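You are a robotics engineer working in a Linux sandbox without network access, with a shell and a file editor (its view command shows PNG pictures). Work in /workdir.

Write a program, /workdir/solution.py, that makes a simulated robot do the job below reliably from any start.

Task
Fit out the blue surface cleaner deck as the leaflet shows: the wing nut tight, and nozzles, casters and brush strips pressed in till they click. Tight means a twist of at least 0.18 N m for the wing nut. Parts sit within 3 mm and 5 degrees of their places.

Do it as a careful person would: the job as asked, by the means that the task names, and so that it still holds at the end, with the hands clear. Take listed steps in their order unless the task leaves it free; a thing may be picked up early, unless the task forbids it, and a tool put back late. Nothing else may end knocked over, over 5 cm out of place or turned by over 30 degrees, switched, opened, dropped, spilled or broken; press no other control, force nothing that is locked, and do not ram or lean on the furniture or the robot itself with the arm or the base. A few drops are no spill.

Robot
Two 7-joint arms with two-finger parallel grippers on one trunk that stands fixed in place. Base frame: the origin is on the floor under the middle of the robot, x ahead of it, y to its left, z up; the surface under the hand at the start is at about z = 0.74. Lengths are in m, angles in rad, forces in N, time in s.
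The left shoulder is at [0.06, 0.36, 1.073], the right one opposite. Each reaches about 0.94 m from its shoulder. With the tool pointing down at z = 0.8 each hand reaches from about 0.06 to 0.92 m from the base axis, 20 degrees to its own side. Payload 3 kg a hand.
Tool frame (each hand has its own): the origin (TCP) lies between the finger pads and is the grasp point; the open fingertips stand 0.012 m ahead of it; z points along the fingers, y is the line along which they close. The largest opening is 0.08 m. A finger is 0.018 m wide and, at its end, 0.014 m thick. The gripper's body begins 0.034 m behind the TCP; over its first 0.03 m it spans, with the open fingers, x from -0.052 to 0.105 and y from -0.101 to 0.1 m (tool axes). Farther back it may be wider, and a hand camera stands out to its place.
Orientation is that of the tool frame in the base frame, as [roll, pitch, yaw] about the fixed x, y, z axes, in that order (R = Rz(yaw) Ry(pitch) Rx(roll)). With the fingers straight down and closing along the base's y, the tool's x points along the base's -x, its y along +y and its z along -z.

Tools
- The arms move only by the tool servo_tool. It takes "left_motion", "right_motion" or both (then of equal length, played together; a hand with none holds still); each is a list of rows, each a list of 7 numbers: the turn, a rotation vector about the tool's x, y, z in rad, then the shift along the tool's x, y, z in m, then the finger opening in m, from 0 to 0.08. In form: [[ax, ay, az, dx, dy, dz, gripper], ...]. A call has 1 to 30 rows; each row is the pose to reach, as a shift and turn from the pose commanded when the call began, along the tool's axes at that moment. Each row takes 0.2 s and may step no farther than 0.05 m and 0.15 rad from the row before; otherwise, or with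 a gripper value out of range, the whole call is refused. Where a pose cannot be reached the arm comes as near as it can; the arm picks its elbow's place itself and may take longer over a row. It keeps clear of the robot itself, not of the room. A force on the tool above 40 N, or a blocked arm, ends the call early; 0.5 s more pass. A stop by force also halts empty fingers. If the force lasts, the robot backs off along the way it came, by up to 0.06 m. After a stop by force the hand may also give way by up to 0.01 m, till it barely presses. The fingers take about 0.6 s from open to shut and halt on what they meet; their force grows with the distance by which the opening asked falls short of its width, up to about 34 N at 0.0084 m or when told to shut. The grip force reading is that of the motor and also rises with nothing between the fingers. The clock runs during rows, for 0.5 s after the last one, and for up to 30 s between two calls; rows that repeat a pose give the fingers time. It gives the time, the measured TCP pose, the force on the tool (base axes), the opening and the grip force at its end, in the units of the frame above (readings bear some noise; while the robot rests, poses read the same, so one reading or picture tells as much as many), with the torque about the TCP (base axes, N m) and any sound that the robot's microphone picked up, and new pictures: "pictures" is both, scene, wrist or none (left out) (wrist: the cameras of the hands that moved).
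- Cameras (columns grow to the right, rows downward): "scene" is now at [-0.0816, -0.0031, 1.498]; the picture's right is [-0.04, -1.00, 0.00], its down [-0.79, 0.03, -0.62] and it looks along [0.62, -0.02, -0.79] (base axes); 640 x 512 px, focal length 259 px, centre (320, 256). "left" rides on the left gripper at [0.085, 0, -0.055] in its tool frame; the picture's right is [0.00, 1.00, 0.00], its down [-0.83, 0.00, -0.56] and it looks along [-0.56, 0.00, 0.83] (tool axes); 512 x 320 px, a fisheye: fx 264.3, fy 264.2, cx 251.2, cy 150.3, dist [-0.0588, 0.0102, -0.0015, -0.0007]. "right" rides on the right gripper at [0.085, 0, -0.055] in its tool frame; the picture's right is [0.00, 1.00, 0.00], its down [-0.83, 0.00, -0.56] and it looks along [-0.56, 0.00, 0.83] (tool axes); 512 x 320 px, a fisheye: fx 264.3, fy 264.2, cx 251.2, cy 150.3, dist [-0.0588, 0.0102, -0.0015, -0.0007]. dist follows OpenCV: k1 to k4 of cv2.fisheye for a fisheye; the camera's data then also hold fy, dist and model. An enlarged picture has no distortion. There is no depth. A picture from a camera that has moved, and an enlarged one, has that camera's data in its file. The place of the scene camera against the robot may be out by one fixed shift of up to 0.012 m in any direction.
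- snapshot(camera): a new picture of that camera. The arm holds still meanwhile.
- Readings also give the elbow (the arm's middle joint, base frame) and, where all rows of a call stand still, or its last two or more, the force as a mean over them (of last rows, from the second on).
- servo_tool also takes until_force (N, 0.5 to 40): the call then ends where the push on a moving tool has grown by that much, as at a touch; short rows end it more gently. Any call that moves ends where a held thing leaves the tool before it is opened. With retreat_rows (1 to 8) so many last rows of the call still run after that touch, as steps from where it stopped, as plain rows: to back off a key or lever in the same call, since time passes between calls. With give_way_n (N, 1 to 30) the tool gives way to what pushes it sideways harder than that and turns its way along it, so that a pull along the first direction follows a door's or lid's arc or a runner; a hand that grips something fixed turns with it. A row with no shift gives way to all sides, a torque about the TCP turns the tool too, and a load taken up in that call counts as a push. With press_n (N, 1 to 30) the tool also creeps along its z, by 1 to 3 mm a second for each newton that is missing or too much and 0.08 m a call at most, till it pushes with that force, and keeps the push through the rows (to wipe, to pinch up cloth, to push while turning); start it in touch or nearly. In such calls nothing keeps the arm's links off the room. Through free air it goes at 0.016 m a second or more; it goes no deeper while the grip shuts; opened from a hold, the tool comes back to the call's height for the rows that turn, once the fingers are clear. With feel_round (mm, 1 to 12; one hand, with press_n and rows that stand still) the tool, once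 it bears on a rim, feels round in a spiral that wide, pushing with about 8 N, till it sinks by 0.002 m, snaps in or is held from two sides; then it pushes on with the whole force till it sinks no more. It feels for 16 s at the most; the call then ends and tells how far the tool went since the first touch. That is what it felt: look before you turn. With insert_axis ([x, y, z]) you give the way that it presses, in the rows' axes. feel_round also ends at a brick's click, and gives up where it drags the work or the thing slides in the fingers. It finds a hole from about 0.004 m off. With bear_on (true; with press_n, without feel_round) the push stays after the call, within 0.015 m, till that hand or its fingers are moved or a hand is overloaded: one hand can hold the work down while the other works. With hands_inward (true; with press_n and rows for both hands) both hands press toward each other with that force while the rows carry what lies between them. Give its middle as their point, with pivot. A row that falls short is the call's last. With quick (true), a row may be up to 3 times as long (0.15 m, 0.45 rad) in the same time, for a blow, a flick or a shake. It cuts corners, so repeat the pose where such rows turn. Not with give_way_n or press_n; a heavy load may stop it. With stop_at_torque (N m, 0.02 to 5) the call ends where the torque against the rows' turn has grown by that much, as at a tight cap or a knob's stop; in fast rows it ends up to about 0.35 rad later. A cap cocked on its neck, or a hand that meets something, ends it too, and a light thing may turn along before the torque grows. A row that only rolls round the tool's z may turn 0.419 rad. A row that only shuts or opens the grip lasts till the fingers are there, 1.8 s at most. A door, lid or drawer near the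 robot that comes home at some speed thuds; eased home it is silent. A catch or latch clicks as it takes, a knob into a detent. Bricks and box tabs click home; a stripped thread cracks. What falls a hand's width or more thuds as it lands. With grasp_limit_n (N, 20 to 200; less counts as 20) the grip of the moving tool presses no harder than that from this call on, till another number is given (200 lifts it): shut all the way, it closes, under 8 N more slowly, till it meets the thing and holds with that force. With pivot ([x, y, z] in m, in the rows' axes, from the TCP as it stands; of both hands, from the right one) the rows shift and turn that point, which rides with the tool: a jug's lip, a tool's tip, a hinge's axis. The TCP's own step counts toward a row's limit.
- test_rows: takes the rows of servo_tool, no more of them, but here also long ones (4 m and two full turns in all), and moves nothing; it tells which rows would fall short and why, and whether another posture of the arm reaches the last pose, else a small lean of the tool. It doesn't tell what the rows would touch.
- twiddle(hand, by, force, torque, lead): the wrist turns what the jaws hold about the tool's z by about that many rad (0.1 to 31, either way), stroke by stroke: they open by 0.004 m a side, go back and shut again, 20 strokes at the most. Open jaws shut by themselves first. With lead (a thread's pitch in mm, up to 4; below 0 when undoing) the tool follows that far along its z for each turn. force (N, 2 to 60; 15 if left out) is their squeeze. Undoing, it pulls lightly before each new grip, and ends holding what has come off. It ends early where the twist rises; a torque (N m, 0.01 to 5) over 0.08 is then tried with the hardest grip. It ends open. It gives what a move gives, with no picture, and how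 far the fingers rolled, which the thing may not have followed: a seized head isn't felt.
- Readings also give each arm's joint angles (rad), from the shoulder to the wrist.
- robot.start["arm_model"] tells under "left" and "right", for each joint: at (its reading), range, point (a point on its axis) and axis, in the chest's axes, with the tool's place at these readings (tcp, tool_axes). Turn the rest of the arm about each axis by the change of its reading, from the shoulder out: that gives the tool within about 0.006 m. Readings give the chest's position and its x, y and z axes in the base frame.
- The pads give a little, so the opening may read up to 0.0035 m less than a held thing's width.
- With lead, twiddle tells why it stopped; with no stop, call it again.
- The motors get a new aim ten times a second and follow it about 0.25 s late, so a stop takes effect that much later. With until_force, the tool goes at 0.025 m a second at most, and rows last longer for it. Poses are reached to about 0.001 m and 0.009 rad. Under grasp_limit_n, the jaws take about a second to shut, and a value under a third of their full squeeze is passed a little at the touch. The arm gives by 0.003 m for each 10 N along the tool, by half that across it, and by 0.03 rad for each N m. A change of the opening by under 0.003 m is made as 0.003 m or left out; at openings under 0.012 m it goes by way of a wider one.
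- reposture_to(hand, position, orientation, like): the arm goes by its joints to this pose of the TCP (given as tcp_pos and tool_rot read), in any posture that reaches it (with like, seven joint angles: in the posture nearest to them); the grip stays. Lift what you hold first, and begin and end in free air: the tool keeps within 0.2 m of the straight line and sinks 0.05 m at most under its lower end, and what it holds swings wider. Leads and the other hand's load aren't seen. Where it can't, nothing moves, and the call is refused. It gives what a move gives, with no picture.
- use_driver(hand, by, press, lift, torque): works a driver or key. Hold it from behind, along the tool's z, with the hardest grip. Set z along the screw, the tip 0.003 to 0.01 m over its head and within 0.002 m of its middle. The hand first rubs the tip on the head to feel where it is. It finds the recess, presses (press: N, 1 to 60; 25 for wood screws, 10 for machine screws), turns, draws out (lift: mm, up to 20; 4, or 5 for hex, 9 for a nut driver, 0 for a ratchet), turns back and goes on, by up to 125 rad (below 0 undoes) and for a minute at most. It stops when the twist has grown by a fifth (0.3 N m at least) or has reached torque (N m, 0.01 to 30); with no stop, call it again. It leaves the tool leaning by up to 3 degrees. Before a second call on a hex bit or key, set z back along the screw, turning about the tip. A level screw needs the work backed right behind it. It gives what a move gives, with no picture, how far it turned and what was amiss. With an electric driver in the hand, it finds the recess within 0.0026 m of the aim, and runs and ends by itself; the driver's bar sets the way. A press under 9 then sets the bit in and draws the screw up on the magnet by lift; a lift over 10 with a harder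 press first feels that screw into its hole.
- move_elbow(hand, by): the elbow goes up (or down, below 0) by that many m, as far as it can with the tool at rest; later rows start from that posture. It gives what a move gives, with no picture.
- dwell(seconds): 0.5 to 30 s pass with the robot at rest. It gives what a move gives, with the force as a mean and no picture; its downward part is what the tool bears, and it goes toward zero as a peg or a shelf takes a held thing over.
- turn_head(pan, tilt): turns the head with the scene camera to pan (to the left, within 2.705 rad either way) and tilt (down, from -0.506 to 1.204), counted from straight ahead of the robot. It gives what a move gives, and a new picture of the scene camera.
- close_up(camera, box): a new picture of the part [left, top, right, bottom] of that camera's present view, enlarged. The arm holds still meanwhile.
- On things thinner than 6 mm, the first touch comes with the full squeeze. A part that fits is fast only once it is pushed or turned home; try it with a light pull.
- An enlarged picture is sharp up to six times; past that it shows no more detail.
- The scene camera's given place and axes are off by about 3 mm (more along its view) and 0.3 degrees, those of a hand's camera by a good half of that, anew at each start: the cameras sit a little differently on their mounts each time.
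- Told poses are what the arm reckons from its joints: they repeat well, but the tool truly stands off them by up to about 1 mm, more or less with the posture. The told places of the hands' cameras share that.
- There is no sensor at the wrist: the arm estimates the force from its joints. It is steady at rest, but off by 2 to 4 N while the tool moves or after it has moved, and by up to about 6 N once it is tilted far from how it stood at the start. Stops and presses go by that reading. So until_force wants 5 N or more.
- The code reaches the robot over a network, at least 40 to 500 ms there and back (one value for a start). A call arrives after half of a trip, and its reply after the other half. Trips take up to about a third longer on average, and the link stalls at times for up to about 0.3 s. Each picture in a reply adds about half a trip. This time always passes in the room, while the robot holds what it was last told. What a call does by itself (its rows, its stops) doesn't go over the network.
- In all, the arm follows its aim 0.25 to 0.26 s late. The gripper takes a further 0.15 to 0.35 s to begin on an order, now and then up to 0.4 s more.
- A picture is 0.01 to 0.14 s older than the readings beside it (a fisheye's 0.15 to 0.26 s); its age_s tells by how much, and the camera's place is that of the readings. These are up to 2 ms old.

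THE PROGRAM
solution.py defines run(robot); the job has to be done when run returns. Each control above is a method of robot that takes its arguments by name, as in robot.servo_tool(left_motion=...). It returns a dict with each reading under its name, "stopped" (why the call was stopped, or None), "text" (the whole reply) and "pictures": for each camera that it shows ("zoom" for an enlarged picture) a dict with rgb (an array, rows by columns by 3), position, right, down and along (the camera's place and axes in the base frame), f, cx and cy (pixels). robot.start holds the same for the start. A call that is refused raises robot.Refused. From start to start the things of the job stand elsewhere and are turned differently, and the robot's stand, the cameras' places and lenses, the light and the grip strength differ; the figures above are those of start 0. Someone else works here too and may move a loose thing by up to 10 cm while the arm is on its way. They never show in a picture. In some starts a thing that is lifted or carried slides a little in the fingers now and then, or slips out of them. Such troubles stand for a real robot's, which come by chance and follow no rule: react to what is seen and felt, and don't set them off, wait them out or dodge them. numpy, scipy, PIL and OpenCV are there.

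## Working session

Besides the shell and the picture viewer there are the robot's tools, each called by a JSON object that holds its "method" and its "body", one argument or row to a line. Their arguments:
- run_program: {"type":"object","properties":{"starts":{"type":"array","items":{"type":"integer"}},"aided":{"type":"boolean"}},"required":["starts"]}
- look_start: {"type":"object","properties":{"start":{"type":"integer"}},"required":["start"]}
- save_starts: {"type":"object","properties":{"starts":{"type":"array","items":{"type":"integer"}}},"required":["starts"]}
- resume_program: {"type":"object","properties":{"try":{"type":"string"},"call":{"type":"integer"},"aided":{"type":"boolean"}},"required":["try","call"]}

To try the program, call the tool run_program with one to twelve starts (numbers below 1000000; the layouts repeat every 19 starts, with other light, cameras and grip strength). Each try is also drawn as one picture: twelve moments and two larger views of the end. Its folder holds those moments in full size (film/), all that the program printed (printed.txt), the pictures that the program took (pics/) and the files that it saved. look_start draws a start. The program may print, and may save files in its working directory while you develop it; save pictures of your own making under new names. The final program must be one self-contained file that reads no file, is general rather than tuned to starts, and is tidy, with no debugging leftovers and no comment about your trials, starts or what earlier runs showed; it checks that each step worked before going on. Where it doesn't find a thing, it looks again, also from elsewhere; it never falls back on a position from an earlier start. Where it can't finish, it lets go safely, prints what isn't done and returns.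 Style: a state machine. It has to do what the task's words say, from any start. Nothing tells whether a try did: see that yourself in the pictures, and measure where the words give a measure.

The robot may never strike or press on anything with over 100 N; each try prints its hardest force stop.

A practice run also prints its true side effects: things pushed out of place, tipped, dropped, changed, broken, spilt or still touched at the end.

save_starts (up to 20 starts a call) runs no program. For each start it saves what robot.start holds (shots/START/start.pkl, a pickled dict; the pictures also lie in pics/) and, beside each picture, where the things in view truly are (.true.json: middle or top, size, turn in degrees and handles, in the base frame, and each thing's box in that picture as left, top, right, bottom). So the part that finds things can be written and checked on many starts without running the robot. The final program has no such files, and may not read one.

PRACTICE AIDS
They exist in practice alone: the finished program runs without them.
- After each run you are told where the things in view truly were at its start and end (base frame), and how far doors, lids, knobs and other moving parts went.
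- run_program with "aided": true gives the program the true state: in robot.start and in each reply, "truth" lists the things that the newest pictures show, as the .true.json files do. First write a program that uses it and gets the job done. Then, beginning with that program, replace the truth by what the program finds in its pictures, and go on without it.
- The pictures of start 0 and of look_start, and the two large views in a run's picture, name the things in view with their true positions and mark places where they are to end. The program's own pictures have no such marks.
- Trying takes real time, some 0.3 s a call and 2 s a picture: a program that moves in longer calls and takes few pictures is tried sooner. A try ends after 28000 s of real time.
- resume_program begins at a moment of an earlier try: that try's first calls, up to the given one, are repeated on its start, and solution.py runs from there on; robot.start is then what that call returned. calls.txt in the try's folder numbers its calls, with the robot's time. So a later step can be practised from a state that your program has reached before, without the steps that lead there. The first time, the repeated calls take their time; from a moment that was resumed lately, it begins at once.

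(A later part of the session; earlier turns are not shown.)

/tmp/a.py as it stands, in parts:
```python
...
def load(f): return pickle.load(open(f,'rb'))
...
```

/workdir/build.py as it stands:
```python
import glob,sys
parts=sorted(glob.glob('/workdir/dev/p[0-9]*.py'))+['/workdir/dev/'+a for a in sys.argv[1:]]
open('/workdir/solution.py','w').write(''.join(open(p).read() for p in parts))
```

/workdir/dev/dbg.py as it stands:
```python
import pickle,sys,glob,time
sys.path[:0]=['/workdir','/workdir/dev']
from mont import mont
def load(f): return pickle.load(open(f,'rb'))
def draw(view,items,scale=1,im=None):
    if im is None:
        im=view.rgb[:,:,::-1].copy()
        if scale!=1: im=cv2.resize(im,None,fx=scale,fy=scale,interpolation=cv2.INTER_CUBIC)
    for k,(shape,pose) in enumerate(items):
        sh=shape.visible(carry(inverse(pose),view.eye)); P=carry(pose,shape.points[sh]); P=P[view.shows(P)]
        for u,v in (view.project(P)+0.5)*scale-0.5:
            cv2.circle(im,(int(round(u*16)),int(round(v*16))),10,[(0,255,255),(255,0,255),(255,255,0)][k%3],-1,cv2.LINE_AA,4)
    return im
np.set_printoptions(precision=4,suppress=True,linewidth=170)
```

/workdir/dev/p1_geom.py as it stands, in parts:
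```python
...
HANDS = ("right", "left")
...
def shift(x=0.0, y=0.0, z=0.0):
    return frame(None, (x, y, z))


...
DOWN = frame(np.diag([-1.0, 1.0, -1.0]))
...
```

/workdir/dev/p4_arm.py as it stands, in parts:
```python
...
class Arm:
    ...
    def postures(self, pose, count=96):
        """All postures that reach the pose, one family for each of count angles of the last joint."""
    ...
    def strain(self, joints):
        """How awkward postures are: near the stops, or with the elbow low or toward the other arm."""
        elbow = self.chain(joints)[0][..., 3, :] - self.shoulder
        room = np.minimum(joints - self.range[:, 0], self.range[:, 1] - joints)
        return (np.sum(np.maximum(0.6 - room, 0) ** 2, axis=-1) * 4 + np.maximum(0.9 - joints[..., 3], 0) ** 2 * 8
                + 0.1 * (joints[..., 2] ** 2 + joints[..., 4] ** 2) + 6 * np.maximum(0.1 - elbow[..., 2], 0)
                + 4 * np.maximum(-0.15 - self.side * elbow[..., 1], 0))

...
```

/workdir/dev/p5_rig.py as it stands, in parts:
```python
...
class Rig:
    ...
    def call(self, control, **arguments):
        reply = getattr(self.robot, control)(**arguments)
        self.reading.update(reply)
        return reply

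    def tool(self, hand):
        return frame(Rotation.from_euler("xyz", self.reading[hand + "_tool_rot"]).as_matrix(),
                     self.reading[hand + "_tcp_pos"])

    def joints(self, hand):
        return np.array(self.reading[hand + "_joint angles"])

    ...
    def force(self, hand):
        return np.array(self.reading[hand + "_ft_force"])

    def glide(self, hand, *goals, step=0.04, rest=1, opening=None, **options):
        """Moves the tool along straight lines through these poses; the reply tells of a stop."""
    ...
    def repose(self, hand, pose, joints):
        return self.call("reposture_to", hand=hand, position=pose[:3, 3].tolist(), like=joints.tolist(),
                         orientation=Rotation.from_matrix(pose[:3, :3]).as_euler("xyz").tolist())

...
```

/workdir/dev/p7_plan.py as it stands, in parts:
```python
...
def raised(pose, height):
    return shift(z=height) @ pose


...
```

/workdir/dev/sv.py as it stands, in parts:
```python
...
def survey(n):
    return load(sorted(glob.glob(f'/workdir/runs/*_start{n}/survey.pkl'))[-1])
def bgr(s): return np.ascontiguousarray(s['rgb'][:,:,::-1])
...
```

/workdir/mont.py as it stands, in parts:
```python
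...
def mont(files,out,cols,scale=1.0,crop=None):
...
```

```bash
cd /workdir/dev; cat exp0.py exp1_keep.py exp2.py feas2.py sv.py truthworld.py
```

```text
import pickle,time
np.set_printoptions(precision=4,suppress=True,linewidth=170)
def draw(view,items):
    im=view.rgb[:,:,::-1].copy()
    for k,(shape,pose) in enumerate(items):
        sh=shape.visible(carry(inverse(pose),view.eye)); P=carry(pose,shape.points[sh]); P=P[view.shows(P)]
        for u,v in view.project(P): cv2.circle(im,(int(round(u*16)),int(round(v*16))),10,[(0,255,255),(255,0,255),(255,255,0)][k%3],-1,cv2.LINE_AA,4)
    return im
SOCK=Shape([socket_solid(np.eye(4))],arc(6.1,SOCKET_TOP,pieces=18),step=0.7)
class E:
    def __init__(s,robot,layout):
        s.rig=Rig(robot); s.things=[t for t in map(thing_of,layout) if t]; s.n=0
        s.deck=[t for t in s.things if t.kind=='deck'][0]
        s.things.append(Thing('leaflet',shift(*(s.deck.pose[:3,3]+[0.2,0,0]))))
        call=s.rig.call
        def logged(c,**k):
            t=s.rig.reading['clock']; r=call(c,**k)
            if c!='close_up':
                o={a:b for a,b in k.items() if 'motion' not in a and a not in('position','orientation','like')}
                h=k.get('hand') or ('left' if 'left_motion' in k else 'right')
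                extra=[l for l in r['text'].split('\n') if not l.startswith(('left','right','chest','head','clock','stops so','stopped in'))]
                print('   ',c,h,o,'dt %.1f'%(r['clock']-t),'z %.4f'%r[h+'_tcp_pos'][2],'F',r[h+'_ft_force'],'Tz',r[h+'_ft_torque'][2],'w',r[h+'_grip_width'],r[h+'_grasp_force'],'STOP' if r['stopped'] else '',(r['stopped'] or '')[:110],extra)
            return r
        s.rig.call=logged
    def room(s,*but): return Room(0.74,[t.cloud() for t in s.things if t not in but])
    def save(s,name,view,items):
        s.n+=1; cv2.imwrite('%02d_%s.png'%(s.n,name),draw(view,items)); view.slopes={}
        pickle.dump(dict(rgb=view.rgb,f=view.f,cx=view.middle[0]+.5,cy=view.middle[1]+.5,pose=view.pose,items=[p for _,p in items],tool={h:s.rig.tool(h) for h in HANDS},w={h:s.rig.width(h) for h in HANDS}),open('%02d_%s.pkl'%(s.n,name),'wb'))
    def travel(s,h,pose,joints):
        rig=s.rig; T=rig.tool(h); H=0.97
        if T[2,3]<H-0.02: rig.glide(h,raised(T,H-T[2,3]))
        for back in (0,.04,.08):
            top=shift(*back*unit((rig.arms[h].shoulder-pose[:3,3])*[1,1,0]))@raised(pose,max(0,H-pose[2,3])); q,ok=rig.arms[h].track(joints[None],top)
            if ok[0]: break
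        q0=rig.joints(h); rig.repose(h,top,q[0]); print('      dq max %.2f'%np.abs(q[0]-q0).max(),'got-like',rig.joints(h)-q[0],'err',gap_between(rig.tool(h),top))
        if top[2,3]>pose[2,3]: rig.glide(h,pose); print('      hover q-like',rig.joints(h)-joints)
    def park(s,h):
        a=s.rig.arms[h]; T=shift(0.38,0.55*a.side,1.08)@DOWN; Q=a.postures(T); s.travel(h,T,Q[a.strain(Q).argmin()])
    def view(s,h,p,r):
        v=s.rig.look(h,p,r); v.screens=[(hand_shape(s.rig.width(k)),s.rig.tool(k)) for k in HANDS]; return v
    def seats(s,kind,k=0):
        D=s.deck.pose; allround=[turn(Z,a*15*DEG) for a in range(24)]; two=[np.eye(4),turn(Z,np.pi)]
        if kind=='bearing': return [D@shift(z=.052)@t for t in allround],0.052
        if kind=='bar': return [D@shift(z=.061)@t for t in two],0.043
        if kind=='nut': return [D@shift(z=.077)@t for t in allround],0.03
        if kind=='nozzle': return [D@shift(.092*(-1)**k,0,.079)@t for t in allround],0.03
        if kind=='caster': return [D@LUGS[k]@shift(.165,0,.066)@inverse(LUGS[k])],0.04
        if kind=='strip': return [D@turn(Z,k*np.pi/2)@shift(z=.070)],0.03
    def in_hand(s,h,th,guess,name):
        rig=s.rig; T=rig.tool(h); P=T@inverse(guess.pose)
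        v=s.view(h,carry(P,th.shape.centre),min(th.shape.radius,0.07)+0.008)
        f=Fit(th.shape,P,[v],[.03,.15,.05,.003,.0005,.003],(4,2,1,.6),axes=T)
        d=inverse(T)@f.pose@inverse(P)@T
        print('  in hand',name,'score %.2f'%f.score,'shift',(carry(inverse(T),carry(f.pose,th.shape.centre))-carry(inverse(T),carry(P,th.shape.centre)))/MM,'rot',rotvec_of(d)/DEG)
        s.save(name,v,[(th.shape,f.pose)])
        return Grip(inverse(f.pose)@T,guess.spot,guess.width,guess.cost,guess.fitting)
    def pick(s,th,k=0,hands=HANDS):
        rig=s.rig; t=time.time(); P=Planner(rig.arms,s.room(th),th.kind,*s.seats(th.kind,k))
        picks=P.picks(th.pose,hands); t1=time.time(); pick,c=P.best_pick(picks)
        print('PICK',th.kind,len(picks),'cost',c,'t',t1-t,time.time()-t1)
        h=pick.hand; print('  ',h,'tilt',tilt_of(pick.tool)/DEG,'spot',pick.grip.spot,'x',pick.tool[:3,0],'open',pick.opening)
        s.travel(h,pick.hover,pick.joints)
        v=s.view(h,th.centre,min(th.shape.radius,0.1)+0.015); v.screens.append((s.deck.shape,s.deck.pose))
        f=Fit(th.shape,th.pose,[v],[.01,.01,.1,.005,.005,.0005],(6,3,1.5,.8))
        print('  fit score %.2f'%f.score,(carry(f.pose,th.shape.centre)-th.centre)/MM,rotvec_of(f.pose@inverse(th.pose))/DEG); s.save(th.kind,v,[(th.shape,f.pose)])
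        th.pose=f.pose; tool=th.pose@pick.grip.pose; tool[2,3]=pick.tool[2,3]
        rig.glide(h,backed(tool,0.02),opening=pick.opening,rest=3)
        rig.glide(h,tool,until_force=10); print('      at',(inverse(tool)@rig.tool(h))[:3,3]/MM)
        rig.stay(h,opening=0); g=Grip(inverse(th.pose)@rig.tool(h),pick.grip.spot,pick.grip.width,pick.grip.cost,pick.grip.fitting)
        rig.glide(h,backed(tool,0.02),backed(tool,HOVER),step=0.02)
        return P,h,s.in_hand(h,th,g,'held')
    def hand_over(s,th,M):
        rig=s.rig; a,b=M.giver,M.taker
        print('HANDOVER',a.hand,'z',a.tool[:3,2],'taker z',b.tool[:3,2],'spot',b.grip.spot,'room',Planner.between_hands(a.grip,b.grip),'taker in part',b.grip.pose[:3,:3].T)
        s.travel(a.hand,a.tool,a.joints); g=s.in_hand(a.hand,th,a.grip,'giver')
        s.travel(b.hand,b.hover,b.joints)
        P=rig.tool(a.hand)@inverse(g.pose); v=s.view(b.hand,carry(P,th.shape.centre),th.shape.radius+0.012)
        f=Fit(th.shape,P,[v],[.02]*3+[.002]*3,(4,2,1,.6)); print('  taker sees %.2f'%f.score,(carry(f.pose,th.shape.centre)-carry(P,th.shape.centre))/MM,rotvec_of(f.pose@inverse(P))/DEG); s.save('taker',v,[(th.shape,f.pose)])
        tool=f.pose@b.grip.pose
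        rig.glide(b.hand,backed(tool,0.03),opening=b.opening,rest=3); rig.glide(b.hand,tool,until_force=10); print('      at',(inverse(tool)@rig.tool(b.hand))[:3,3]/MM)
        rig.stay(b.hand,opening=0); print('   giver force',rig.force(a.hand))
        rig.stay(a.hand,opening=a.opening); rig.glide(a.hand,backed(rig.tool(a.hand),0.02),backed(rig.tool(a.hand),0.08),step=0.02)
        g=s.in_hand(b.hand,th,b.grip,'taken'); s.park(a.hand)
        return b.hand,g
    def bring(s,th,k=0,hands=HANDS):
        rig=s.rig; P,h,g=s.pick(th,k,hands); P.slack=0.002; o=P.onward(h,g)
        if isinstance(o,Handover): h,g=s.hand_over(th,o)
        return s.deliver(th,P,h,g)
    def deliver(s,th,P,h,g):
        rig=s.rig; Arm.MARGIN=0.03; P.postures={}; o=P.seating(h,g); Arm.MARGIN=0.12
        print('SEAT',h,'tilt',tilt_of(o.tool)/DEG,'x',o.tool[:3,0]); seat=o.tool@inverse(g.pose)
        s.travel(h,o.hover,o.joints); g=s.in_hand(h,th,g,'over')
        if th.kind in('bearing','bar','nut'): shape,T=SHAPES['spindle'],s.deck.pose
        elif th.kind=='caster': shape,T=SOCK,seat@shift(z=-.066)
        elif th.kind=='nozzle': shape,T=SHAPES['bar'],s.deck.pose@shift(z=.061)
        else: shape,T=SHAPES['deck'],s.deck.pose
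        c=carry(seat,[.128,0,0]) if th.kind=='strip' else seat[:3,3]
        v=s.view(h,c+[0,0,0.012],0.09 if th.kind=='strip' else 0.04); v.screens.append((th.shape,rig.tool(h)@inverse(g.pose)))
        if th.kind=='nut': v.screens.append((SHAPES['bar'],s.deck.pose@shift(z=.061)))
        f=Fit(shape,T,[v],[.002,.002,.005,.003,.003,.0005],(3,1.5,.8)); print('  target %.2f'%f.score,(f.pose[:3,3]-T[:3,3])/MM); s.save('target',v,[(shape,f.pose)])
        return h,g,f.pose@inverse(T)@seat,P.rise
    def find(s,kind,i=0): return [t for t in s.things if t.kind==kind][i]
    def height(s,h,g,seat): 
        d=inverse(seat)@s.rig.tool(h)@inverse(g.pose); print('   part over seat',d[:3,3]/MM,rotvec_of(d)/DEG); return d[2,3]
    def leave(s,h,g,th,seat,name='left'):
        rig=s.rig; rig.stay(h,opening=g.width+0.01); T=rig.tool(h); rig.glide(h,backed(T,0.02),backed(T,0.06),step=0.02)
        v=s.view(h,carry(seat,th.shape.centre),min(th.shape.radius,.09)+0.015); f=Fit(th.shape,seat,[v],[.03,.03,.2,.001,.001,.003],(4,2,1)); d=inverse(seat)@f.pose
        print('  left at %.2f'%f.score,d[:3,3]/MM,rotvec_of(d)/DEG); s.save(name,v,[(th.shape,f.pose)]); th.pose=seat

def run(robot):
    s=resumed(robot); rig=s.rig; D=s.deck.pose
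    s.find('bearing').pose=D@shift(z=.052); s.find('bar').pose=D@shift(z=.061); s.find('nut').pose=D@shift(z=.077)@turn(Z,55*DEG)
    s.find('nozzle').pose=D@shift(.092,0,.079)
    def press(h,g,seat):
        ax=(rig.tool(h)[:3,:3].T@-Z).tolist()
        for n in (10,15,20,25,30):
            r=rig.stay(h,6,press_n=n,insert_axis=ax); z=s.height(h,g,seat)
            if 'heard' in r['text']: break
    th=s.find('caster',3); g=Grip(np.array([[-0.8780091862747428, -0.0037130720467451325, 0.4786293784476045, 0.0004994568956944168], [-0.0009863224521385926, 0.9999818226148308, 0.005948244105766028, -3.62222352010555e-05], [-0.4786427644759553, 0.004750530064851123, -0.8779968886499074, 0.02665899519067169], [0.0, 0.0, 0.0, 1.0]]),np.array([0,0,.027]),.0234,0,True)
    P=Planner(rig.arms,s.room(th),th.kind,*s.seats(th.kind,0)); P.slack=.002
    h,g,seat,rise=s.deliver(th,P,'left',g)
    rig.glide(h,raised(seat,0.022)@g.pose,step=0.01,rest=2); s.height(h,g,seat)
    rig.glide(h,raised(seat,-0.002)@g.pose,until_force=7); s.height(h,g,seat); press(h,g,seat)
    rig.glide(h,turn_about(seat[:3,3],Z*0.25)@rig.tool(h),step=0.005,stop_at_torque=0.4); s.height(h,g,seat)
    s.leave(h,g,th,seat)
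    th=s.find('strip',2); h,g,seat,rise=s.bring(th,2,('left',))
    rig.glide(h,raised(seat,0.015)@g.pose,step=0.01,rest=2); s.height(h,g,seat)
    rig.glide(h,raised(seat,-0.012)@g.pose,until_force=7); s.height(h,g,seat); press(h,g,seat)
    s.leave(h,g,th,seat)

import pickle,time,json
np.set_printoptions(precision=4,suppress=True,linewidth=170)
def run(robot):
    rig=Rig(robot); truth={}; shots=[]
    def note(r):
        for t in r.get('truth') or []: truth.setdefault((t['name'],tuple(t['centre'])),t)
    note(robot.start)
    call=rig.call
    def logged(c,**k):
        r=call(c,**k); note(r); return r
    rig.call=logged
    def keep(name,pic,pose):
        shots.append(dict(name=name,rgb=pic['rgb'],f=pic['f'],cx=pic['cx'],cy=pic['cy'],pose=pose,tool={h:rig.tool(h) for h in HANDS},q={h:rig.joints(h) for h in HANDS}))
    def go(h,T):
        a=rig.arms[h]; Q=a.postures(T); q=Q[(a.strain(Q)+.05*((Q-rig.joints(h))**2).sum(1)).argmin()]; reach(h,T,q)
    def reach(h,T,q):
        try: rig.repose(h,T,q)
        except robot.Refused as e:
            print('refused'); m=(rig.joints(h)+q)/2; rig.repose(h,rig.arms[h].chain(m)[2],m); rig.repose(h,T,q)
    def park(h): go(h,shift(0.38,0.55*rig.arms[h].side,1.08)@DOWN)
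    room=[Room(.74,[])]
    def aim(h,p,eye):
        a=rig.arms[h]; best=None
        for k in range(12):
            cam=shift(*eye)@swing(-Z,unit(p-eye))@turn(Z,k*30*DEG)@DOWN; T=cam@inverse(rig.mount[h]); Q=a.postures(T)
            if len(Q) and room[0].hand_room(T,OPEN)>.012: Q=Q[room[0].arm_clear(a,Q)]
            else: continue
            if len(Q):
                c=a.strain(Q)+.05*((Q-rig.joints(h))**2).sum(1)
                if best is None or c.min()<best[0]: best=(c.min(),T,Q[c.argmin()],k)
        if best is None: print('no aim',h,(eye-D).round(2)); return False
        T,q=best[1:3]; up=max(0,.99-T[2,3]); q2,ok=a.track(q[None],raised(T,up)); reach(h,raised(T,up),q2[0])
        if up: rig.glide(h,T)
        return True
    for h in HANDS: rig.calibrate(h)
    for h in HANDS: park(h)
    r=rig.call('turn_head',pan=0,tilt=0.87); pic=r['pictures']['scene']; keep('scene',pic,camera_pose(pic))
    for k,box in enumerate(([150,130,490,402],[200,160,370,296],[310,160,480,296])):
        pic=rig.call('close_up',camera='scene',box=box)['pictures']['zoom']; keep('scene%d'%k,pic,camera_pose(pic))
    D=np.array([t for t in truth.values() if t['name']=='cleaner deck'][0]['centre']); D[2]=.74
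    for h,stations in (('right',[(-.13,-.3),(.17,-.3),(.03,-.45),(.08,0)]),('left',[(-.12,.1),(0,.34)])):
        for k,(dx,dy) in enumerate(stations):
            p=D+[dx,dy,0]
            if not aim(h,p,p+[0,0,.42]): continue
            pic=rig.enlarge(h,np.array([251,150]),np.array([165,103])); keep('%s%d'%(h,k),pic,rig.tool(h)@rig.mount[h])
            for t in list(truth.values()):
                c=np.array(t['centre'])
                if t['name'] in('ball bearing','spray bar','wing nut','cleaner nozzle','stem caster') and norm((c-p)[:2])<.2 and not t.get('done'):
                    t['done']=1; v=rig.look(h,c,.12 if 'bar' in t['name'] else .055); keep('zoom '+t['name'],dict(rgb=v.rgb,f=v.f,cx=v.middle[0]+.5,cy=v.middle[1]+.5),v.pose)
        th=[t for t in map(thing_of,truth.values()) if t]
        for t in truth.values():
            if t['name']=='leaflet': th.append(Thing('leaflet',shift(*t['centre'][:2],.74)@turn(Z,(t['yaw']+90)*DEG)@shift(-.096)))
        room[0]=Room(.74,[t.cloud() for t in th])
        for a,r,z in ((180,.33,.14),(-90,.35,.14),(0,.27,.22)) if h=='right' else ((90,.35,.14),):
            p=D+heading(a*DEG)*.12
            if aim(h,p,D+heading(a*DEG)*r+z*Z):
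                v=rig.look(h,p,.12); keep('low%d'%a,dict(rgb=v.rgb,f=v.f,cx=v.middle[0]+.5,cy=v.middle[1]+.5),v.pose); T=rig.tool(h); rig.glide(h,raised(T,max(0,.99-T[2,3])))
        if h=='right': park(h)
    pickle.dump(dict(shots=shots,truth=list(truth.values()),mount=rig.mount),open('survey.pkl','wb'))
exec(open('/workdir/dev/sv.py').read())
SHAPES['piston']=Shape([Solid(lathe([(24,0),(24,14)])),Solid(lathe([(8.5,14),(8.5,64)]))])
def signed_gaps(local,opening,shut=None):
    local = local[(np.abs(local[:, 0] - 0.025) < 0.11) & (np.abs(local[:, 1]) < 0.125) & (local[:, 2] < 0.035)]
    if not len(local): return np.full(len(HAND_BOXES), 0.03)
    local = np.column_stack([local[:, 0], np.abs(local[:, 1]), local[:, 2]]).T.astype(np.float32)
    low, high = (corner.astype(np.float32)[..., None] for corner in hand_boxes(opening, shut))
    out = np.maximum(low - local, local - high); out[3:,1]=local[1]-high[3:,1]
    return (np.sqrt(np.sum(np.maximum(out,0)**2,axis=1))+np.minimum(out.max(axis=1),0)).min(axis=1)
hand_gaps=signed_gaps
def seats(D,kind,k=0):
    allround=[turn(Z,a*15*DEG) for a in range(24)]; two=[np.eye(4),turn(Z,np.pi)]
    if kind=='bearing': return [D@shift(z=.052)@t for t in allround],0.052
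    if kind=='bar': return [D@shift(z=.061)@t for t in two],0.043
    if kind=='nut': return [D@shift(z=.077)@t for t in allround],0.03
    if kind=='nozzle': return [D@shift(.092*(-1)**k,0,.079)@t for t in allround],0.03
    if kind=='caster': return [D@LUGS[k]@shift(.165,0,.066)@inverse(LUGS[k])],0.04
    if kind=='strip': return [D@turn(Z,k*np.pi/2)@shift(z=.069)],0.03
GRIPS['strip']+=[g for a in (-40,-30,-18,-6,6,18,30,40) for g in strip_grips(a)]
def rescue(arms,room,th,rng):
    part=th.pose; cloud=th.cloud(); support=cloud[:,2].min()
    near=Room(room.table,[room.cloud[norm((room.cloud-th.centre)[:,:2])<.26]])
    def make(grip,p):
        T=part@grip.pose; s=carry(part,grip.spot)
        if th.kind=='strip': s[2]=support+.026
        R=(turn(Z,p[0]*12*DEG)@T@turn(Y,p[1]*10*DEG)@turn(X,p[2]*8*DEG))[:3,:3]
        T=frame(R,s-R@(np.array([7.5*p[3],0,2.5+7.5*p[4]])*MM))
        tips=carry(T,hand_corners(grip.width+8*MM)[0])[:,2].min(); T=raised(T,max(support+1.2*MM-tips,0))
        L=carry(inverse(T),cloud); inside=L[(abs(L[:,0])<10*MM)&(L[:,2]<13*MM)&(L[:,2]>-35*MM),1]
        if not len(inside): return -1,T,0
        w=inside.max()-inside.min(); T=T@shift(y=(inside.max()+inside.min())/2); op=w+5*MM
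        sp=carry(inverse(T),s); L=carry(inverse(T),cloud)
        if op>OPEN or w>grip.width+8*MM or abs(sp[0])>8*MM or sp[2]>10.5*MM: return -1,T,0
        return min(near.hand_room(T,op,grip.width),hand_gaps(L,op)[3:].min()-.002),T,op
    seeds=[]
    for g in GRIPS[th.kind]:
        T=part@g.pose
        if tilt_of(T)<55*DEG and abs(T[2,1])<.15:
            r=max(make(g,np.array([0,0,0,a,.7]))[0] for a in (-.9,0,.9)); seeds.append((r,len(seeds),g))
    out=[]
    for r,_,g in sorted(seeds,reverse=True):
        T=part@g.pose
        if not any(len(arms[h].postures(T,32)) for h in HANDS): continue
        p=np.array([0,0,0,0,.7]); best=make(g,p)
        for sig in np.linspace(.8,.1,70):
            p2=np.clip(p+sig*rng.standard_normal(5)*(rng.random(5)<.6),-1,1); m=make(g,p2)
            if m[0]>best[0]: best,p=m,p2
        T=best[1]; hs=[h[0] for h in HANDS if len(arms[h].postures(T))]
        out.append((best[0] if hs else -1,round(tilt_of(T)/DEG),''.join(hs),(g.spot/MM).round().tolist(),round(g.width/MM),p.round(1).tolist()))
        if len(out)>=12: break
    return sorted(out,reverse=True)
if __name__=='__main__':
  for lay in map(int,sys.argv[1:]):
    start=load(f'/workdir/shots/{lay}/start.pkl'); arms={h:Arm(start,h) for h in HANDS}
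    W=world(lay); D=[t for t in W if t.kind=='deck'][0].pose; W.append(Thing('piston',shift(*D[:3,3]+[-.035,.535,0]))); out=[]; t0=time.time()
    for kind in ('bearing','bar','nut','nozzle','caster','strip'):
        todo=[t for t in W if t.kind==kind]
        for k in range(len(todo)):
            opts=[]
            for th in todo:
                room=Room(.74,[t.cloud() for t in W if t is not th]); P=Planner(arms,room,kind,*seats(D,kind,k)); picks=P.picks(th.pose)
                opts.append((len(picks),len(opts),th,room))
            n,_,th,room=max(opts)
            if not n:
                R=rescue(arms,room,th,np.random.default_rng(0)); d=(th.centre-D[:3,3])[:2]/MM
                print(lay,kind,k,'at',d.round(),'r %.0f'%norm(d),'room %.1f'%(R[0][0]/MM if R else -99),R[0][1:] if R else '',flush=True)
            todo.remove(th); th.pose=seats(D,kind,k)[0][0]
exec(open('/workdir/dev/load.py').read())
exec(open('/workdir/dev/truthworld.py').read())
def survey(n):
    return load(sorted(glob.glob(f'/workdir/runs/*_start{n}/survey.pkl'))[-1])
def bgr(s): return np.ascontiguousarray(s['rgb'][:,:,::-1])
def world(l):
    L=load('/workdir/dev/truths.pkl')[l%19]; out=[t for t in map(thing_of,L) if t]
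    for t in L:
        if t['name']=='leaflet': out.append(Thing('leaflet',shift(*t['centre'][:2],.74)@turn(Z,(t['yaw']+90)*DEG)@shift(-.096)))
    return out
KINDS={'ball bearing':'bearing','spray bar':'bar','wing nut':'nut','cleaner nozzle':'nozzle','stem caster':'caster','brush strip':'strip','cleaner deck':'deck','parts block':'block'}
def thing_of(t):
    k=KINDS.get(t['name'])
    if not k: return None
    yaw,tilt=t['yaw']*DEG,t['tilt']*DEG
    R=turn(Z,yaw)@turn(X,tilt)
    if k=='nozzle' and t['tilt']>45: R=turn(Z,yaw-np.pi/2)@turn(X,tilt)
    if k=='strip': R=turn(Z,yaw+STRIPYAW)
    if k=='deck': return Thing(k,shift(*t['centre'][:2],0.74)@R)
    return Thing(k,shift(*t['centre'])@R@shift(*-SHAPES[k].centre))
STRIPYAW=np.pi/2
```

View /workdir/start0/pics/000_scene.png

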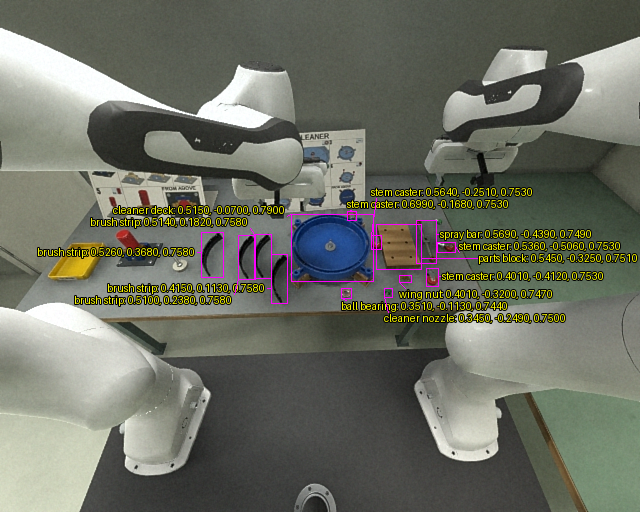

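```bash
cd /workdir/dev; cat load.py resume3.py t_wide.py | head -120; ls ../runs | head -80; ls ../v | head -100
```

```text
import glob
for _f in sorted(glob.glob('/workdir/dev/p[0-9]*.py')): exec(compile(open(_f).read(),_f,'exec'))
exec(open('/workdir/dev/dbg.py').read())

BASE={'stopped': None, 'clock': 0.0, 'left_tcp_pos': [0.5706, 0.1595, 1.0939], 'left_tool_rot': [-3.141, 0.0, 3.14], 'left_ft_force': [0.0, 0.0, 0.0], 'left_ft_torque': [0.0, 0.0, 0.0], 'left_grip_width': 0.0801, 'left_grasp_force': 0.0, 'left_joint angles': [0.288, -0.014, 0.087, 2.025, 0.0, 1.129, 0.374], 'left_elbow': [0.1329, 0.3311, 1.39], 'right_tcp_pos': [0.4827, -0.4229, 1.0915], 'right_tool_rot': [-3.141, 0.0, -3.14], 'right_ft_force': [0.0, 0.0, 0.0], 'right_ft_torque': [0.0, 0.0, 0.0], 'right_grip_width': 0.0801, 'right_grasp_force': 0.0, 'right_joint angles': [-0.152, -0.382, 0.003, 2.417, 0.002, 1.107, -0.15], 'right_elbow': [0.02, -0.354, 1.3971], 'chest position': [0.0001, -0.0001, 1.0731], 'chest axes': [[1.0, 0.0004, 0.0], [-0.0004, 1.0, 0.0], [0.0, 0.0, 1.0]], 'head pan, tilt': [-0.131, 0.855], 'arm_model': {'left': {'at': [0.28798, -0.01344, 0.08674, 2.02493, 0.00035, 1.1294, 0.37315], 'range': [[-2.86234, 2.86234], [-1.72788, 1.72788], [-2.86234, 2.86234], [0.10472, 3.03687], [-2.86234, 2.86234], [-0.57596, 3.12414], [-3.64774, 2.07694]], 'point': [[0.06, 0.36, 0.0], [0.06, 0.36, 0.0], [0.0559, 0.3612, 0.316], [0.1327, 0.331, 0.3171], [0.4887, 0.1911, 0.2279], [0.4887, 0.1911, 0.2279], [0.5707, 0.159, 0.1209]], 'axis': [[0.0, 0.0, -1.0], [0.284, 0.9588, 0.0], [0.0129, -0.0038, -0.9999], [0.366, 0.9306, 0.0012], [-0.8418, 0.3306, 0.4267], [0.3659, 0.9307, 0.0008], [-0.0008, -0.0006, 1.0]], 'slides': [False, False, False, False, False, False, False], 'tcp': [0.5708, 0.159, 0.0209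], 'tool_axes': [[-1.0, 0.0014, -0.0008], [0.0014, 1.0, 0.0006], [0.0008, 0.0006, -1.0]]}, 'right': {'at': [-0.15149, -0.38153, 0.00314, 2.41746, 0.00122, 1.10567, -0.14992], 'range': [[-2.86234, 2.86234], [-1.72788, 1.72788], [-2.86234, 2.86234], [0.10472, 3.03687], [-2.86234, 2.86234], [-0.57596, 3.12414], [-3.64774, 2.07694]], 'point': [[0.06, -0.36, 0.0], [0.06, -0.36, 0.0], [-0.0563, -0.3422, 0.2933], [0.0194, -0.3535, 0.324], [0.3954, -0.41, 0.2255], [0.3954, -0.41, 0.2255], [0.4824, -0.423, 0.1185]], 'axis': [[0.0, 0.0, 1.0], [0.1509, 0.9885, 0.0], [-0.3681, 0.0562, 0.9281], [0.1481, 0.989, -0.0011], [0.8838, -0.1328, -0.4485], [0.1486, 0.9889, -0.0001], [0.0, -0.0001, -1.0]], 'slides': [False, False, False, False, False, False, False], 'tcp': [0.4824, -0.423, 0.0185], 'tool_axes': [[-1.0, -0.0007, 0.0], [-0.0007, 1.0, -0.0001], [0.0, -0.0001, -1.0]]}}}
LENS={'left': {'position': [0.4853, 0.1594, 1.1491], 'right': [0.0007, 1.0, 0.0006], 'down': [0.8271, -0.0009, 0.5621], 'along': [0.5621, 0.0001, -0.8271], 'f': 264.3, 'cx': 251.2, 'cy': 150.3, 'fy': 264.2, 'dist': [-0.0588, 0.0102, -0.0015, -0.0007], 'model': 'fisheye', 'age_s': 0.205}, 'right': {'position': [0.3982, -0.422, 1.1465], 'right': [-0.0015, 1.0, 0.0001], 'down': [0.8275, 0.0012, 0.5614], 'along': [0.5614, 0.001, -0.8275], 'f': 264.3, 'cx': 251.2, 'cy': 150.3, 'fy': 264.2, 'dist': [-0.0588, 0.0102, -0.0015, -0.0007], 'model': 'fisheye', 'age_s': 0.177}}
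def resumed(robot):
    now=robot.start
    if 'arm_model' in now and now['clock']<0.01: return E(robot,LAYOUT)
    class R:
        start=dict(BASE,pictures={h:dict(LENS[h],rgb=np.zeros((320,512,3))) for h in LENS})
        def __getattr__(s,n): return getattr(robot,n)
    s=E(R(),LAYOUT); s.rig.reading.update(now)
    s.rig.mount['right'][:3,3]+=np.array([-1.7279,-3.5721,-0.6192])*MM; s.rig.mount['left'][:3,3]+=np.array([1.0695,1.0045,-0.8693])*MM
    for h in HANDS: s.rig.opening[h]=0 if now[h+'_grasp_force']>10 else min(.08,now[h+'_grip_width'])
    return s
__name__='x'; exec(open('/workdir/dev/t_id.py').read())
from collections import defaultdict
res=defaultdict(list); bad=[]; spurious=defaultdict(list)
for n in map(int,sys.argv[1:]):
    S=survey(n); W=world(n); seen=set()
    for s in S['shots']:
        if s['name'] not in('scene0','right0','right1','right2','right3','left0','left1'): continue
        for kind in (('deck','leaflet') if s['name']=='scene0' else ('deck',) if s['name']=='right3' else ('block',) if s['name']=='right2' else ('strip',) if s['name']=='left1' else ()):
            L=LOOKS[kind]; v=mkview(s,W,[t for t in W if t.kind==kind]); z=.74+L.mark[2]
            skip=np.any([v.outline(a,b,.012) for a,b in v.screens],axis=0) if kind=='strip' else False
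            for px,area in v.blobs(L.colour,z,skip):
                p=v.on_level(px,z)
                if not L.areas[0]<area<L.areas[1] or not v.shows(p[None])[0] or not(.2<p[0]<1.2 and abs(p[1])<.7): continue
                t=time.time(); f=L.search(v,px,[.74],.06); sp=L.spill(f.pose,v); t=time.time()-t
                th=min((t for t in W if t.kind==kind),key=lambda t:norm(t.centre-carry(f.pose,L.shape.centre))); d,a=err(kind,f.pose,th.pose)
                if d<25 and a<5: res[kind+s['name']].append((f.merit,sp,d,a,t,area/MM**2)); seen.add(id(th))
                elif f.merit>.55: print(n,s['name'],kind,'at',p.round(2),'merit %.2f spill %.2f seen %.2f d %.0f a %.0f area %.0f'%(f.merit,sp,f.seen,d,a,area/MM**2)); bad.append(draw(v,[(L.shape,f.pose)]))
        if s['name']!='scene0':
            v=mkview(s,W)
            for kind in ('bearing','caster','nozzle','nut','bar'):
                L=LOOKS[kind]; marks=[(t,carry(t.pose,L.mark*[k,1,1])) for t in W if t.kind==kind for k in((1,-1) if kind=='bar' else (1,))]
                for px,area in v.blobs(L.colour,.752):
                    p=v.on_level(px,.752)
                    if not L.areas[0]<area<L.areas[1] or not v.shows(p[None]+[0,0,.012])[0] or not(.2<p[0]<1.2 and abs(p[1])<.7): continue
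                    hit=[t for t,m in marks if norm(v.project(m)-px)/v.scale(m)<.016]; seen.update(map(id,hit))
                    if not any(norm(v.project(t.cloud())-px).min()<6 for t in W if t.kind in LOOKS and LOOKS[t.kind].colour==L.colour): spurious[kind].append((n,s['name'],*(p[:2]-[t for t in W if t.kind=='deck'][0].pose[:2,3]).round(2).tolist(),round(area/MM**2)))
    m=[t.kind for t in W if id(t) not in seen]
    if m: print(n,'missed',*m,end='; ')
for k,r in res.items(): print(k,len(r),*np.percentile(r,[0,50,100],axis=0).round(2).T)
for k,r in spurious.items(): print(k,len(r),r[::len(r)//3+1])
if bad: mont(bad[:12],'/workdir/v/b%s.png'%sys.argv[1],6,.5)
002_start12
003_start12
004_start12
005_start17
006_start16
007_start16
008_start12
009_start100
009_start101
009_start102
009_start103
009_start104
009_start105
010_start12
011_start3
012_start3
013_start3
014_start3
015_start3
016_start3
017_start3
018_start3
019_start3
020_start3
021_start3
022_start190
023_start191
023_start192
023_start193
023_start194
023_start195
023_start196
023_start197
023_start198
023_start199
024_start200
024_start201
024_start202
024_start203
024_start204
024_start205
024_start206
024_start207
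024_start208
a.png
b.png
b190.png
b199.png
```

```bash
cd /workdir/dev; cat dbg.py; cat maps.py; cat t_id.py | head -30; python - <<'E'
exec(open('/workdir/dev/sv.py').read())
ims=[]
for n in (206,207):
    S=survey(n); print([s['name'] for s in S['shots']])
    ims+=[bgr(s) for s in S['shots'] if s['name'] in('right0','right3','low180','low-90','low90')][:4]
mont(ims,'/workdir/v/a.png',4,.9)
E
```

```text
import pickle,sys,glob,time
sys.path[:0]=['/workdir','/workdir/dev']
from mont import mont
def load(f): return pickle.load(open(f,'rb'))
def draw(view,items,scale=1,im=None):
    if im is None:
        im=view.rgb[:,:,::-1].copy()
        if scale!=1: im=cv2.resize(im,None,fx=scale,fy=scale,interpolation=cv2.INTER_CUBIC)
    for k,(shape,pose) in enumerate(items):
        sh=shape.visible(carry(inverse(pose),view.eye)); P=carry(pose,shape.points[sh]); P=P[view.shows(P)]
        for u,v in (view.project(P)+0.5)*scale-0.5:
            cv2.circle(im,(int(round(u*16)),int(round(v*16))),10,[(0,255,255),(255,0,255),(255,255,0)][k%3],-1,cv2.LINE_AA,4)
    return im
np.set_printoptions(precision=4,suppress=True,linewidth=170)
exec(open('/workdir/dev/load.py').read())
exec(open('/workdir/dev/truthworld.py').read())
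from layout import truth
COL={'bearing':(0,0,200),'bar':(90,90,90),'nut':(0,170,220),'nozzle':(0,160,0),'caster':(60,60,255),'strip':(0,0,0),'deck':(200,100,0),'block':(90,150,200)}
def px(p,S=500): return np.stack([(0.52-p[...,1])*S,(0.98-p[...,0])*S],-1)
def mapof(things,title='',S=500):
    im=np.full((int(.76*S),int(1.2*S),3),235,np.uint8)
    for t in sorted(things,key=lambda t:t.kind not in('deck','block')):
        if t.kind not in COL: continue
        for u,v in px(t.cloud(),S).astype(int):
            if 0<=u<im.shape[1] and 0<=v<im.shape[0]: im[v,u]=COL[t.kind]
    cv2.putText(im,title,(5,18),0,.6,(0,0,0),1); cv2.rectangle(im,(0,0),im.shape[1::-1],(0,0,0)); return im
if __name__=='__main__':
    ims=[mapof([t for t in map(thing_of,truth(l)) if t],str(l),330) for l in range(19)]
    mont(ims,'/workdir/v/a.png',4)
exec(open('/workdir/dev/sv.py').read())
def mkview(s,W,but=()):
    v=View(s,s['pose']); v.screens=[(hand_shape(OPEN),s['tool'][h]) for h in HANDS]+[(t.shape,t.pose) for t in W if t.kind in('deck','block','leaflet') and t not in but]; return v
def err(kind,A,B):
    sh=SHAPES[kind]; d=norm(carry(A,sh.centre)-carry(B,sh.centre))/MM
    ax=X if kind=='bar' else Z if kind in('nozzle','nut','caster') else X
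    a=angle_between(A[:3,:3]@ax,B[:3,:3]@ax)/DEG
    if kind in('bar','block'): a=min(a,180-a)
    if kind=='deck': a=abs((a+45)%90-45)
    if kind=='caster': a=norm(rotvec_of(inverse(A)@B))/DEG
    return d,0 if kind=='bearing' else a
if __name__=='__main__':
  from collections import defaultdict
  res=defaultdict(list); bad=[]
  for n in map(int,sys.argv[1:]):
    S=survey(n); W=world(n)
    for s in S['shots']:
        if not s['name'].startswith('zoom') or s['name'][5:] not in KINDS: continue
        kind=KINDS[s['name'][5:]]; v=mkview(s,W); L=LOOKS[kind]
        th=min((t for t in W if t.kind==kind),key=lambda t:norm(v.project(t.centre)-256)); 
        if v.shows(th.cloud()[th.cloud()[:,2]>th.centre[2]]).mean()<.7: continue
        mk=v.project(carry(th.pose,L.mark)); B=v.blobs(L.colour,.75)
        if not B: print(n,kind,'no blob'); continue
        px,area=min([b for b in B if b[1]>L.areas[0]] or B,key=lambda b:norm(b[0]-mk)); t=time.time()
        f=L.search(v,px,[.74] if th.centre[2]<.77 else [.762],.016); t=time.time()-t
        o={'bearing':'caster','caster':'bearing','nut':'bar','bar':'nut'}.get(kind); om=LOOKS[o].search(v,px,[.74],.016).merit if o else 0
        d,a=err(kind,f.pose,th.pose); res[kind].append((f.merit,f.score,d,a,t,om,area/MM**2))
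        if d>4.5 or a>5 or f.merit<.42 or om>f.merit-.15: print(n,kind,'merit %.2f score %.2f other %.2f d %.1f a %.1f'%(f.merit,f.score,om,d,a)); bad.append(draw(v,[(L.shape,f.pose)]))
  for k,r in res.items(): print(k,len(r),*np.percentile(r,[0,50,100],axis=0).round(2).T)
  if bad: mont(bad[:12],'/workdir/v/b%s.png'%sys.argv[1],4,.7)
['scene', 'scene0', 'scene1', 'scene2', 'right0', 'zoom spray bar', 'zoom wing nut', 'zoom cleaner nozzle', 'zoom stem caster', 'zoom stem caster', 'right1', 'zoom cleaner nozzle', 'zoom stem caster', 'zoom stem caster', 'right2', 'right3', 'zoom ball bearing', 'low180', 'low-90', 'low0', 'left0', 'left1', 'low90']
['scene', 'scene0', 'scene1', 'scene2', 'right0', 'zoom wing nut', 'zoom cleaner nozzle', 'zoom cleaner nozzle', 'right1', 'zoom spray bar', 'zoom stem caster', 'right2', 'right3', 'zoom stem caster', 'zoom ball bearing', 'low180', 'low-90', 'low0', 'left0', 'zoom stem caster', 'zoom stem caster', 'left1', 'low90']
```

View /workdir/v/a.png

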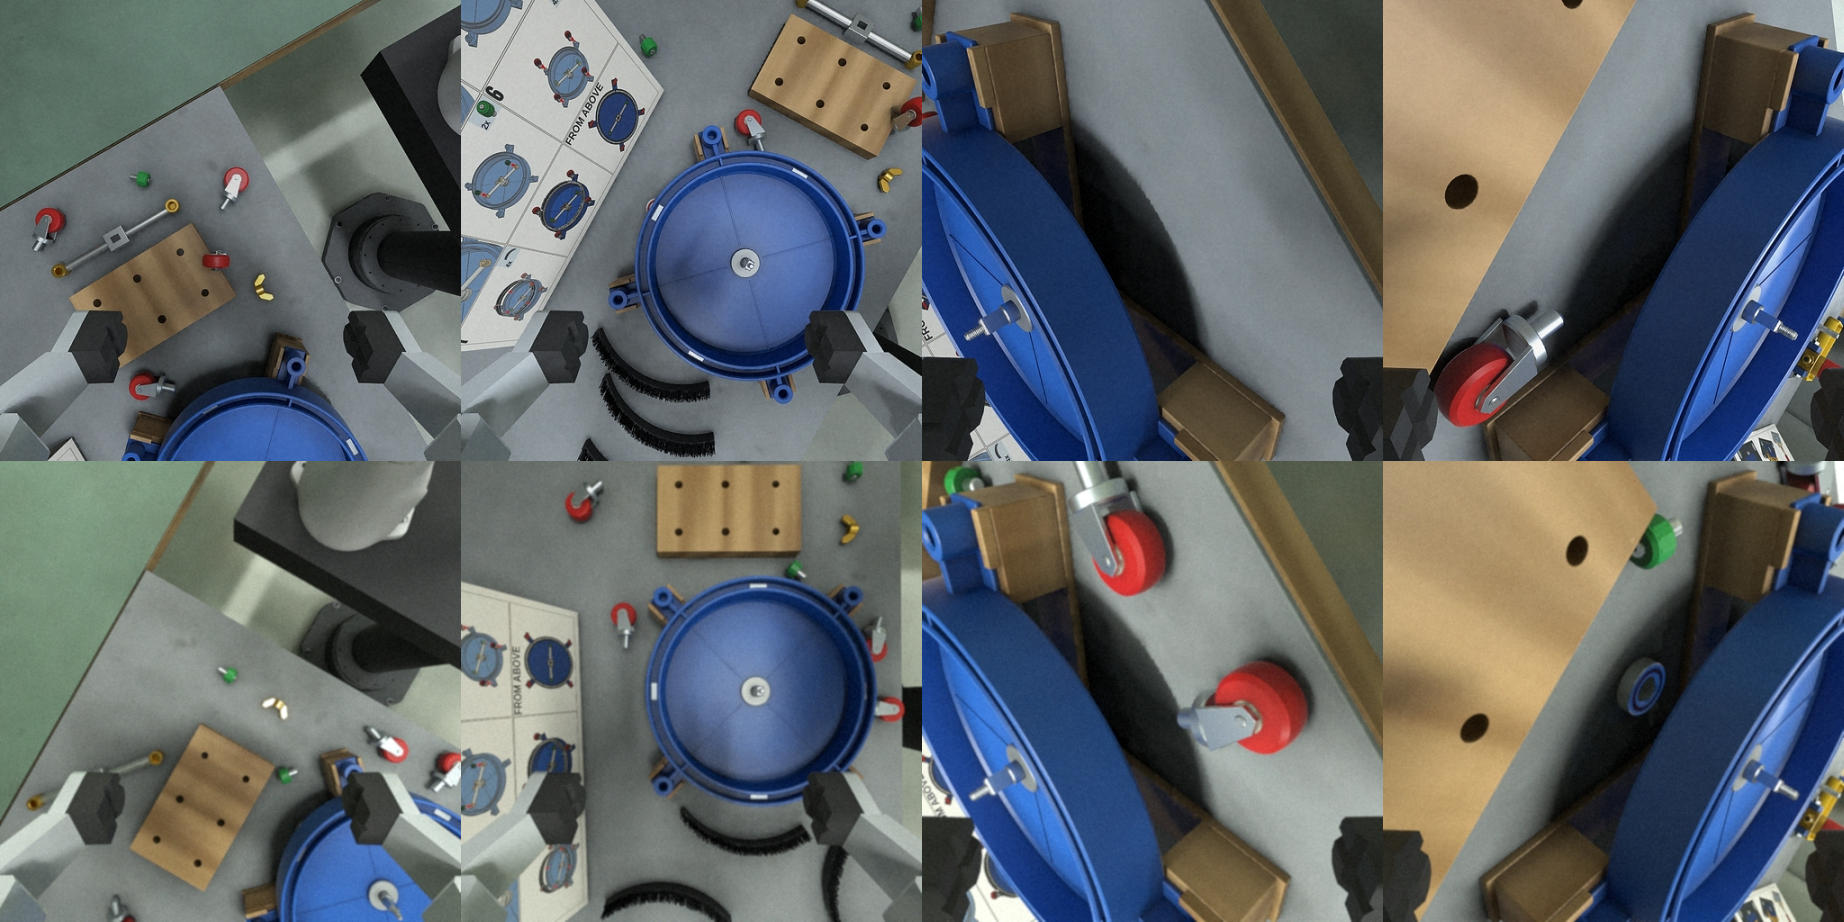

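```bash
cd /workdir/dev; python - <<'E'
import pickle
T=pickle.load(open('truths.pkl','rb'))
for t in T[17]: print({k:v for k,v in t.items() if k!='box'})
E
cat > exp3.py <<'E'

np.set_printoptions(precision=4,suppress=True,linewidth=170)
def run(robot):
    rig=Rig(robot)
    def go(h,T):
        a=rig.arms[h]; Q=a.postures(T); q=Q[(a.strain(Q)+.05*((Q-rig.joints(h))**2).sum(1)).argmin()]; rig.repose(h,T,q)
    for h in HANDS: go(h,shift(0.38,0.55*rig.arms[h].side,1.08)@DOWN)
    r=rig.call('turn_head',pan=0,tilt=0.87)
    D=np.array([t for t in r['truth'] if t['name']=='cleaner deck'][0]['centre']); D[2]=.74
    h='right'; T=shift(*D+[0,.09,.07])@DOWN
    go(h,raised(T,.18)); rig.glide(h,T,opening=0)
    for n in (8,12,16):
        r=rig.glide(h,shift(y=.04)@T,until_force=n); print(n,rig.tool(h)[:3,3]-T[:3,3],rig.force(h),r['stopped'])
        if not r['stopped']: break
        rig.glide(h,T)
    rig.glide(h,T,raised(T,.18))
E
cd ..; python build.py exp3.py
```

```text
{'name': 'ball bearing', 'centre': [0.505, -0.174, 0.744], 'size': [0.032, 0.032, 0.009], 'yaw': -45.0, 'tilt': 0, 'foot_top_z': [0.74, 0.749], 'done': 1}
{'name': 'spray bar', 'centre': [0.59, -0.475, 0.749], 'size': [0.203, 0.026, 0.018], 'yaw': 140.0, 'tilt': 0, 'foot_top_z': [0.74, 0.758], 'done': 1}
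{'name': 'wing nut', 'centre': [0.371, -0.302, 0.747], 'size': [0.04, 0.015, 0.02], 'yaw': 88.0, 'tilt': 90, 'foot_top_z': [0.74, 0.755], 'done': 1}
{'name': 'cleaner nozzle', 'centre': [0.365, -0.388, 0.75], 'size': [0.021, 0.021, 0.028], 'yaw': -91.0, 'tilt': 90, 'foot_top_z': [0.74, 0.761], 'done': 1}
{'name': 'cleaner nozzle', 'centre': [0.447, -0.241, 0.75], 'size': [0.021, 0.021, 0.028], 'yaw': 142.0, 'tilt': 90, 'foot_top_z': [0.74, 0.761], 'done': 1}
{'name': 'stem caster', 'centre': [0.333, -0.048, 0.753], 'size': [0.036, 0.026, 0.065], 'yaw': -106.0, 'tilt': 92, 'foot_top_z': [0.738, 0.767], 'done': 1}
{'name': 'stem caster', 'centre': [0.694, -0.163, 0.753], 'size': [0.036, 0.026, 0.065], 'yaw': -3.0, 'tilt': 92, 'foot_top_z': [0.738, 0.767], 'done': 1}
{'name': 'stem caster', 'centre': [0.337, -0.142, 0.753], 'size': [0.036, 0.026, 0.065], 'yaw': 162.0, 'tilt': 92, 'foot_top_z': [0.738, 0.767]}
{'name': 'stem caster', 'centre': [0.747, -0.343, 0.753], 'size': [0.036, 0.026, 0.065], 'yaw': 129.0, 'tilt': 92, 'foot_top_z': [0.738, 0.767]}
{'name': 'brush strip', 'centre': [0.527, 0.13, 0.758], 'size': [0.183, 0.042, 0.037], 'yaw': -8.0, 'tilt': 0, 'foot_top_z': [0.74, 0.777]}
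{'name': 'brush strip', 'centre': [0.55, 0.382, 0.758], 'size': [0.183, 0.042, 0.037], 'yaw': 169.0, 'tilt': 0, 'foot_top_z': [0.74, 0.777]}
{'name': 'brush strip', 'centre': [0.387, 0.203, 0.758], 'size': [0.183, 0.042, 0.037], 'yaw': -93.0, 'tilt': 0, 'foot_top_z': [0.74, 0.777]}
{'name': 'brush strip', 'centre': [0.63, 0.229, 0.758], 'size': [0.183, 0.042, 0.037], 'yaw': 173.0, 'tilt': 0, 'foot_top_z': [0.74, 0.777]}
{'name': 'parts block', 'centre': [0.545, -0.325, 0.751], 'size': [0.12, 0.2, 0.022], 'yaw': -90.0, 'tilt': 0, 'foot_top_z': [0.74, 0.762]}
{'name': 'cleaner deck', 'centre': [0.515, -0.07, 0.79], 'size': [0.274, 0.274, 0.077], 'yaw': -90.0, 'tilt': 0, 'foot_top_z': [0.752, 0.829]}
{'name': 'leaflet', 'centre': [0.852, 0.029, 0.873], 'size': [0.42, 0.193, 0.265], 'yaw': -88.0, 'tilt': 0, 'foot_top_z': [0.74, 1.005]}
{'name': 'pressure knob', 'centre': [0.54, 0.63, 0.825], 'size': [0.041, 0.041, 0.066], 'yaw': -90.0, 'tilt': 0, 'foot_top_z': [0.792, 0.858]}
{'name': 'new piston', 'centre': [0.48, 0.465, 0.772], 'size': [0.017, 0.017, 0.064], 'yaw': -90.0, 'tilt': 0, 'foot_top_z': [0.74, 0.804]}
{'name': 'piston collar', 'centre': [0.48, 0.465, 0.747], 'size': [0.048, 0.048, 0.014], 'yaw': -90.0, 'tilt': 0, 'foot_top_z': [0.74, 0.754]}
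```

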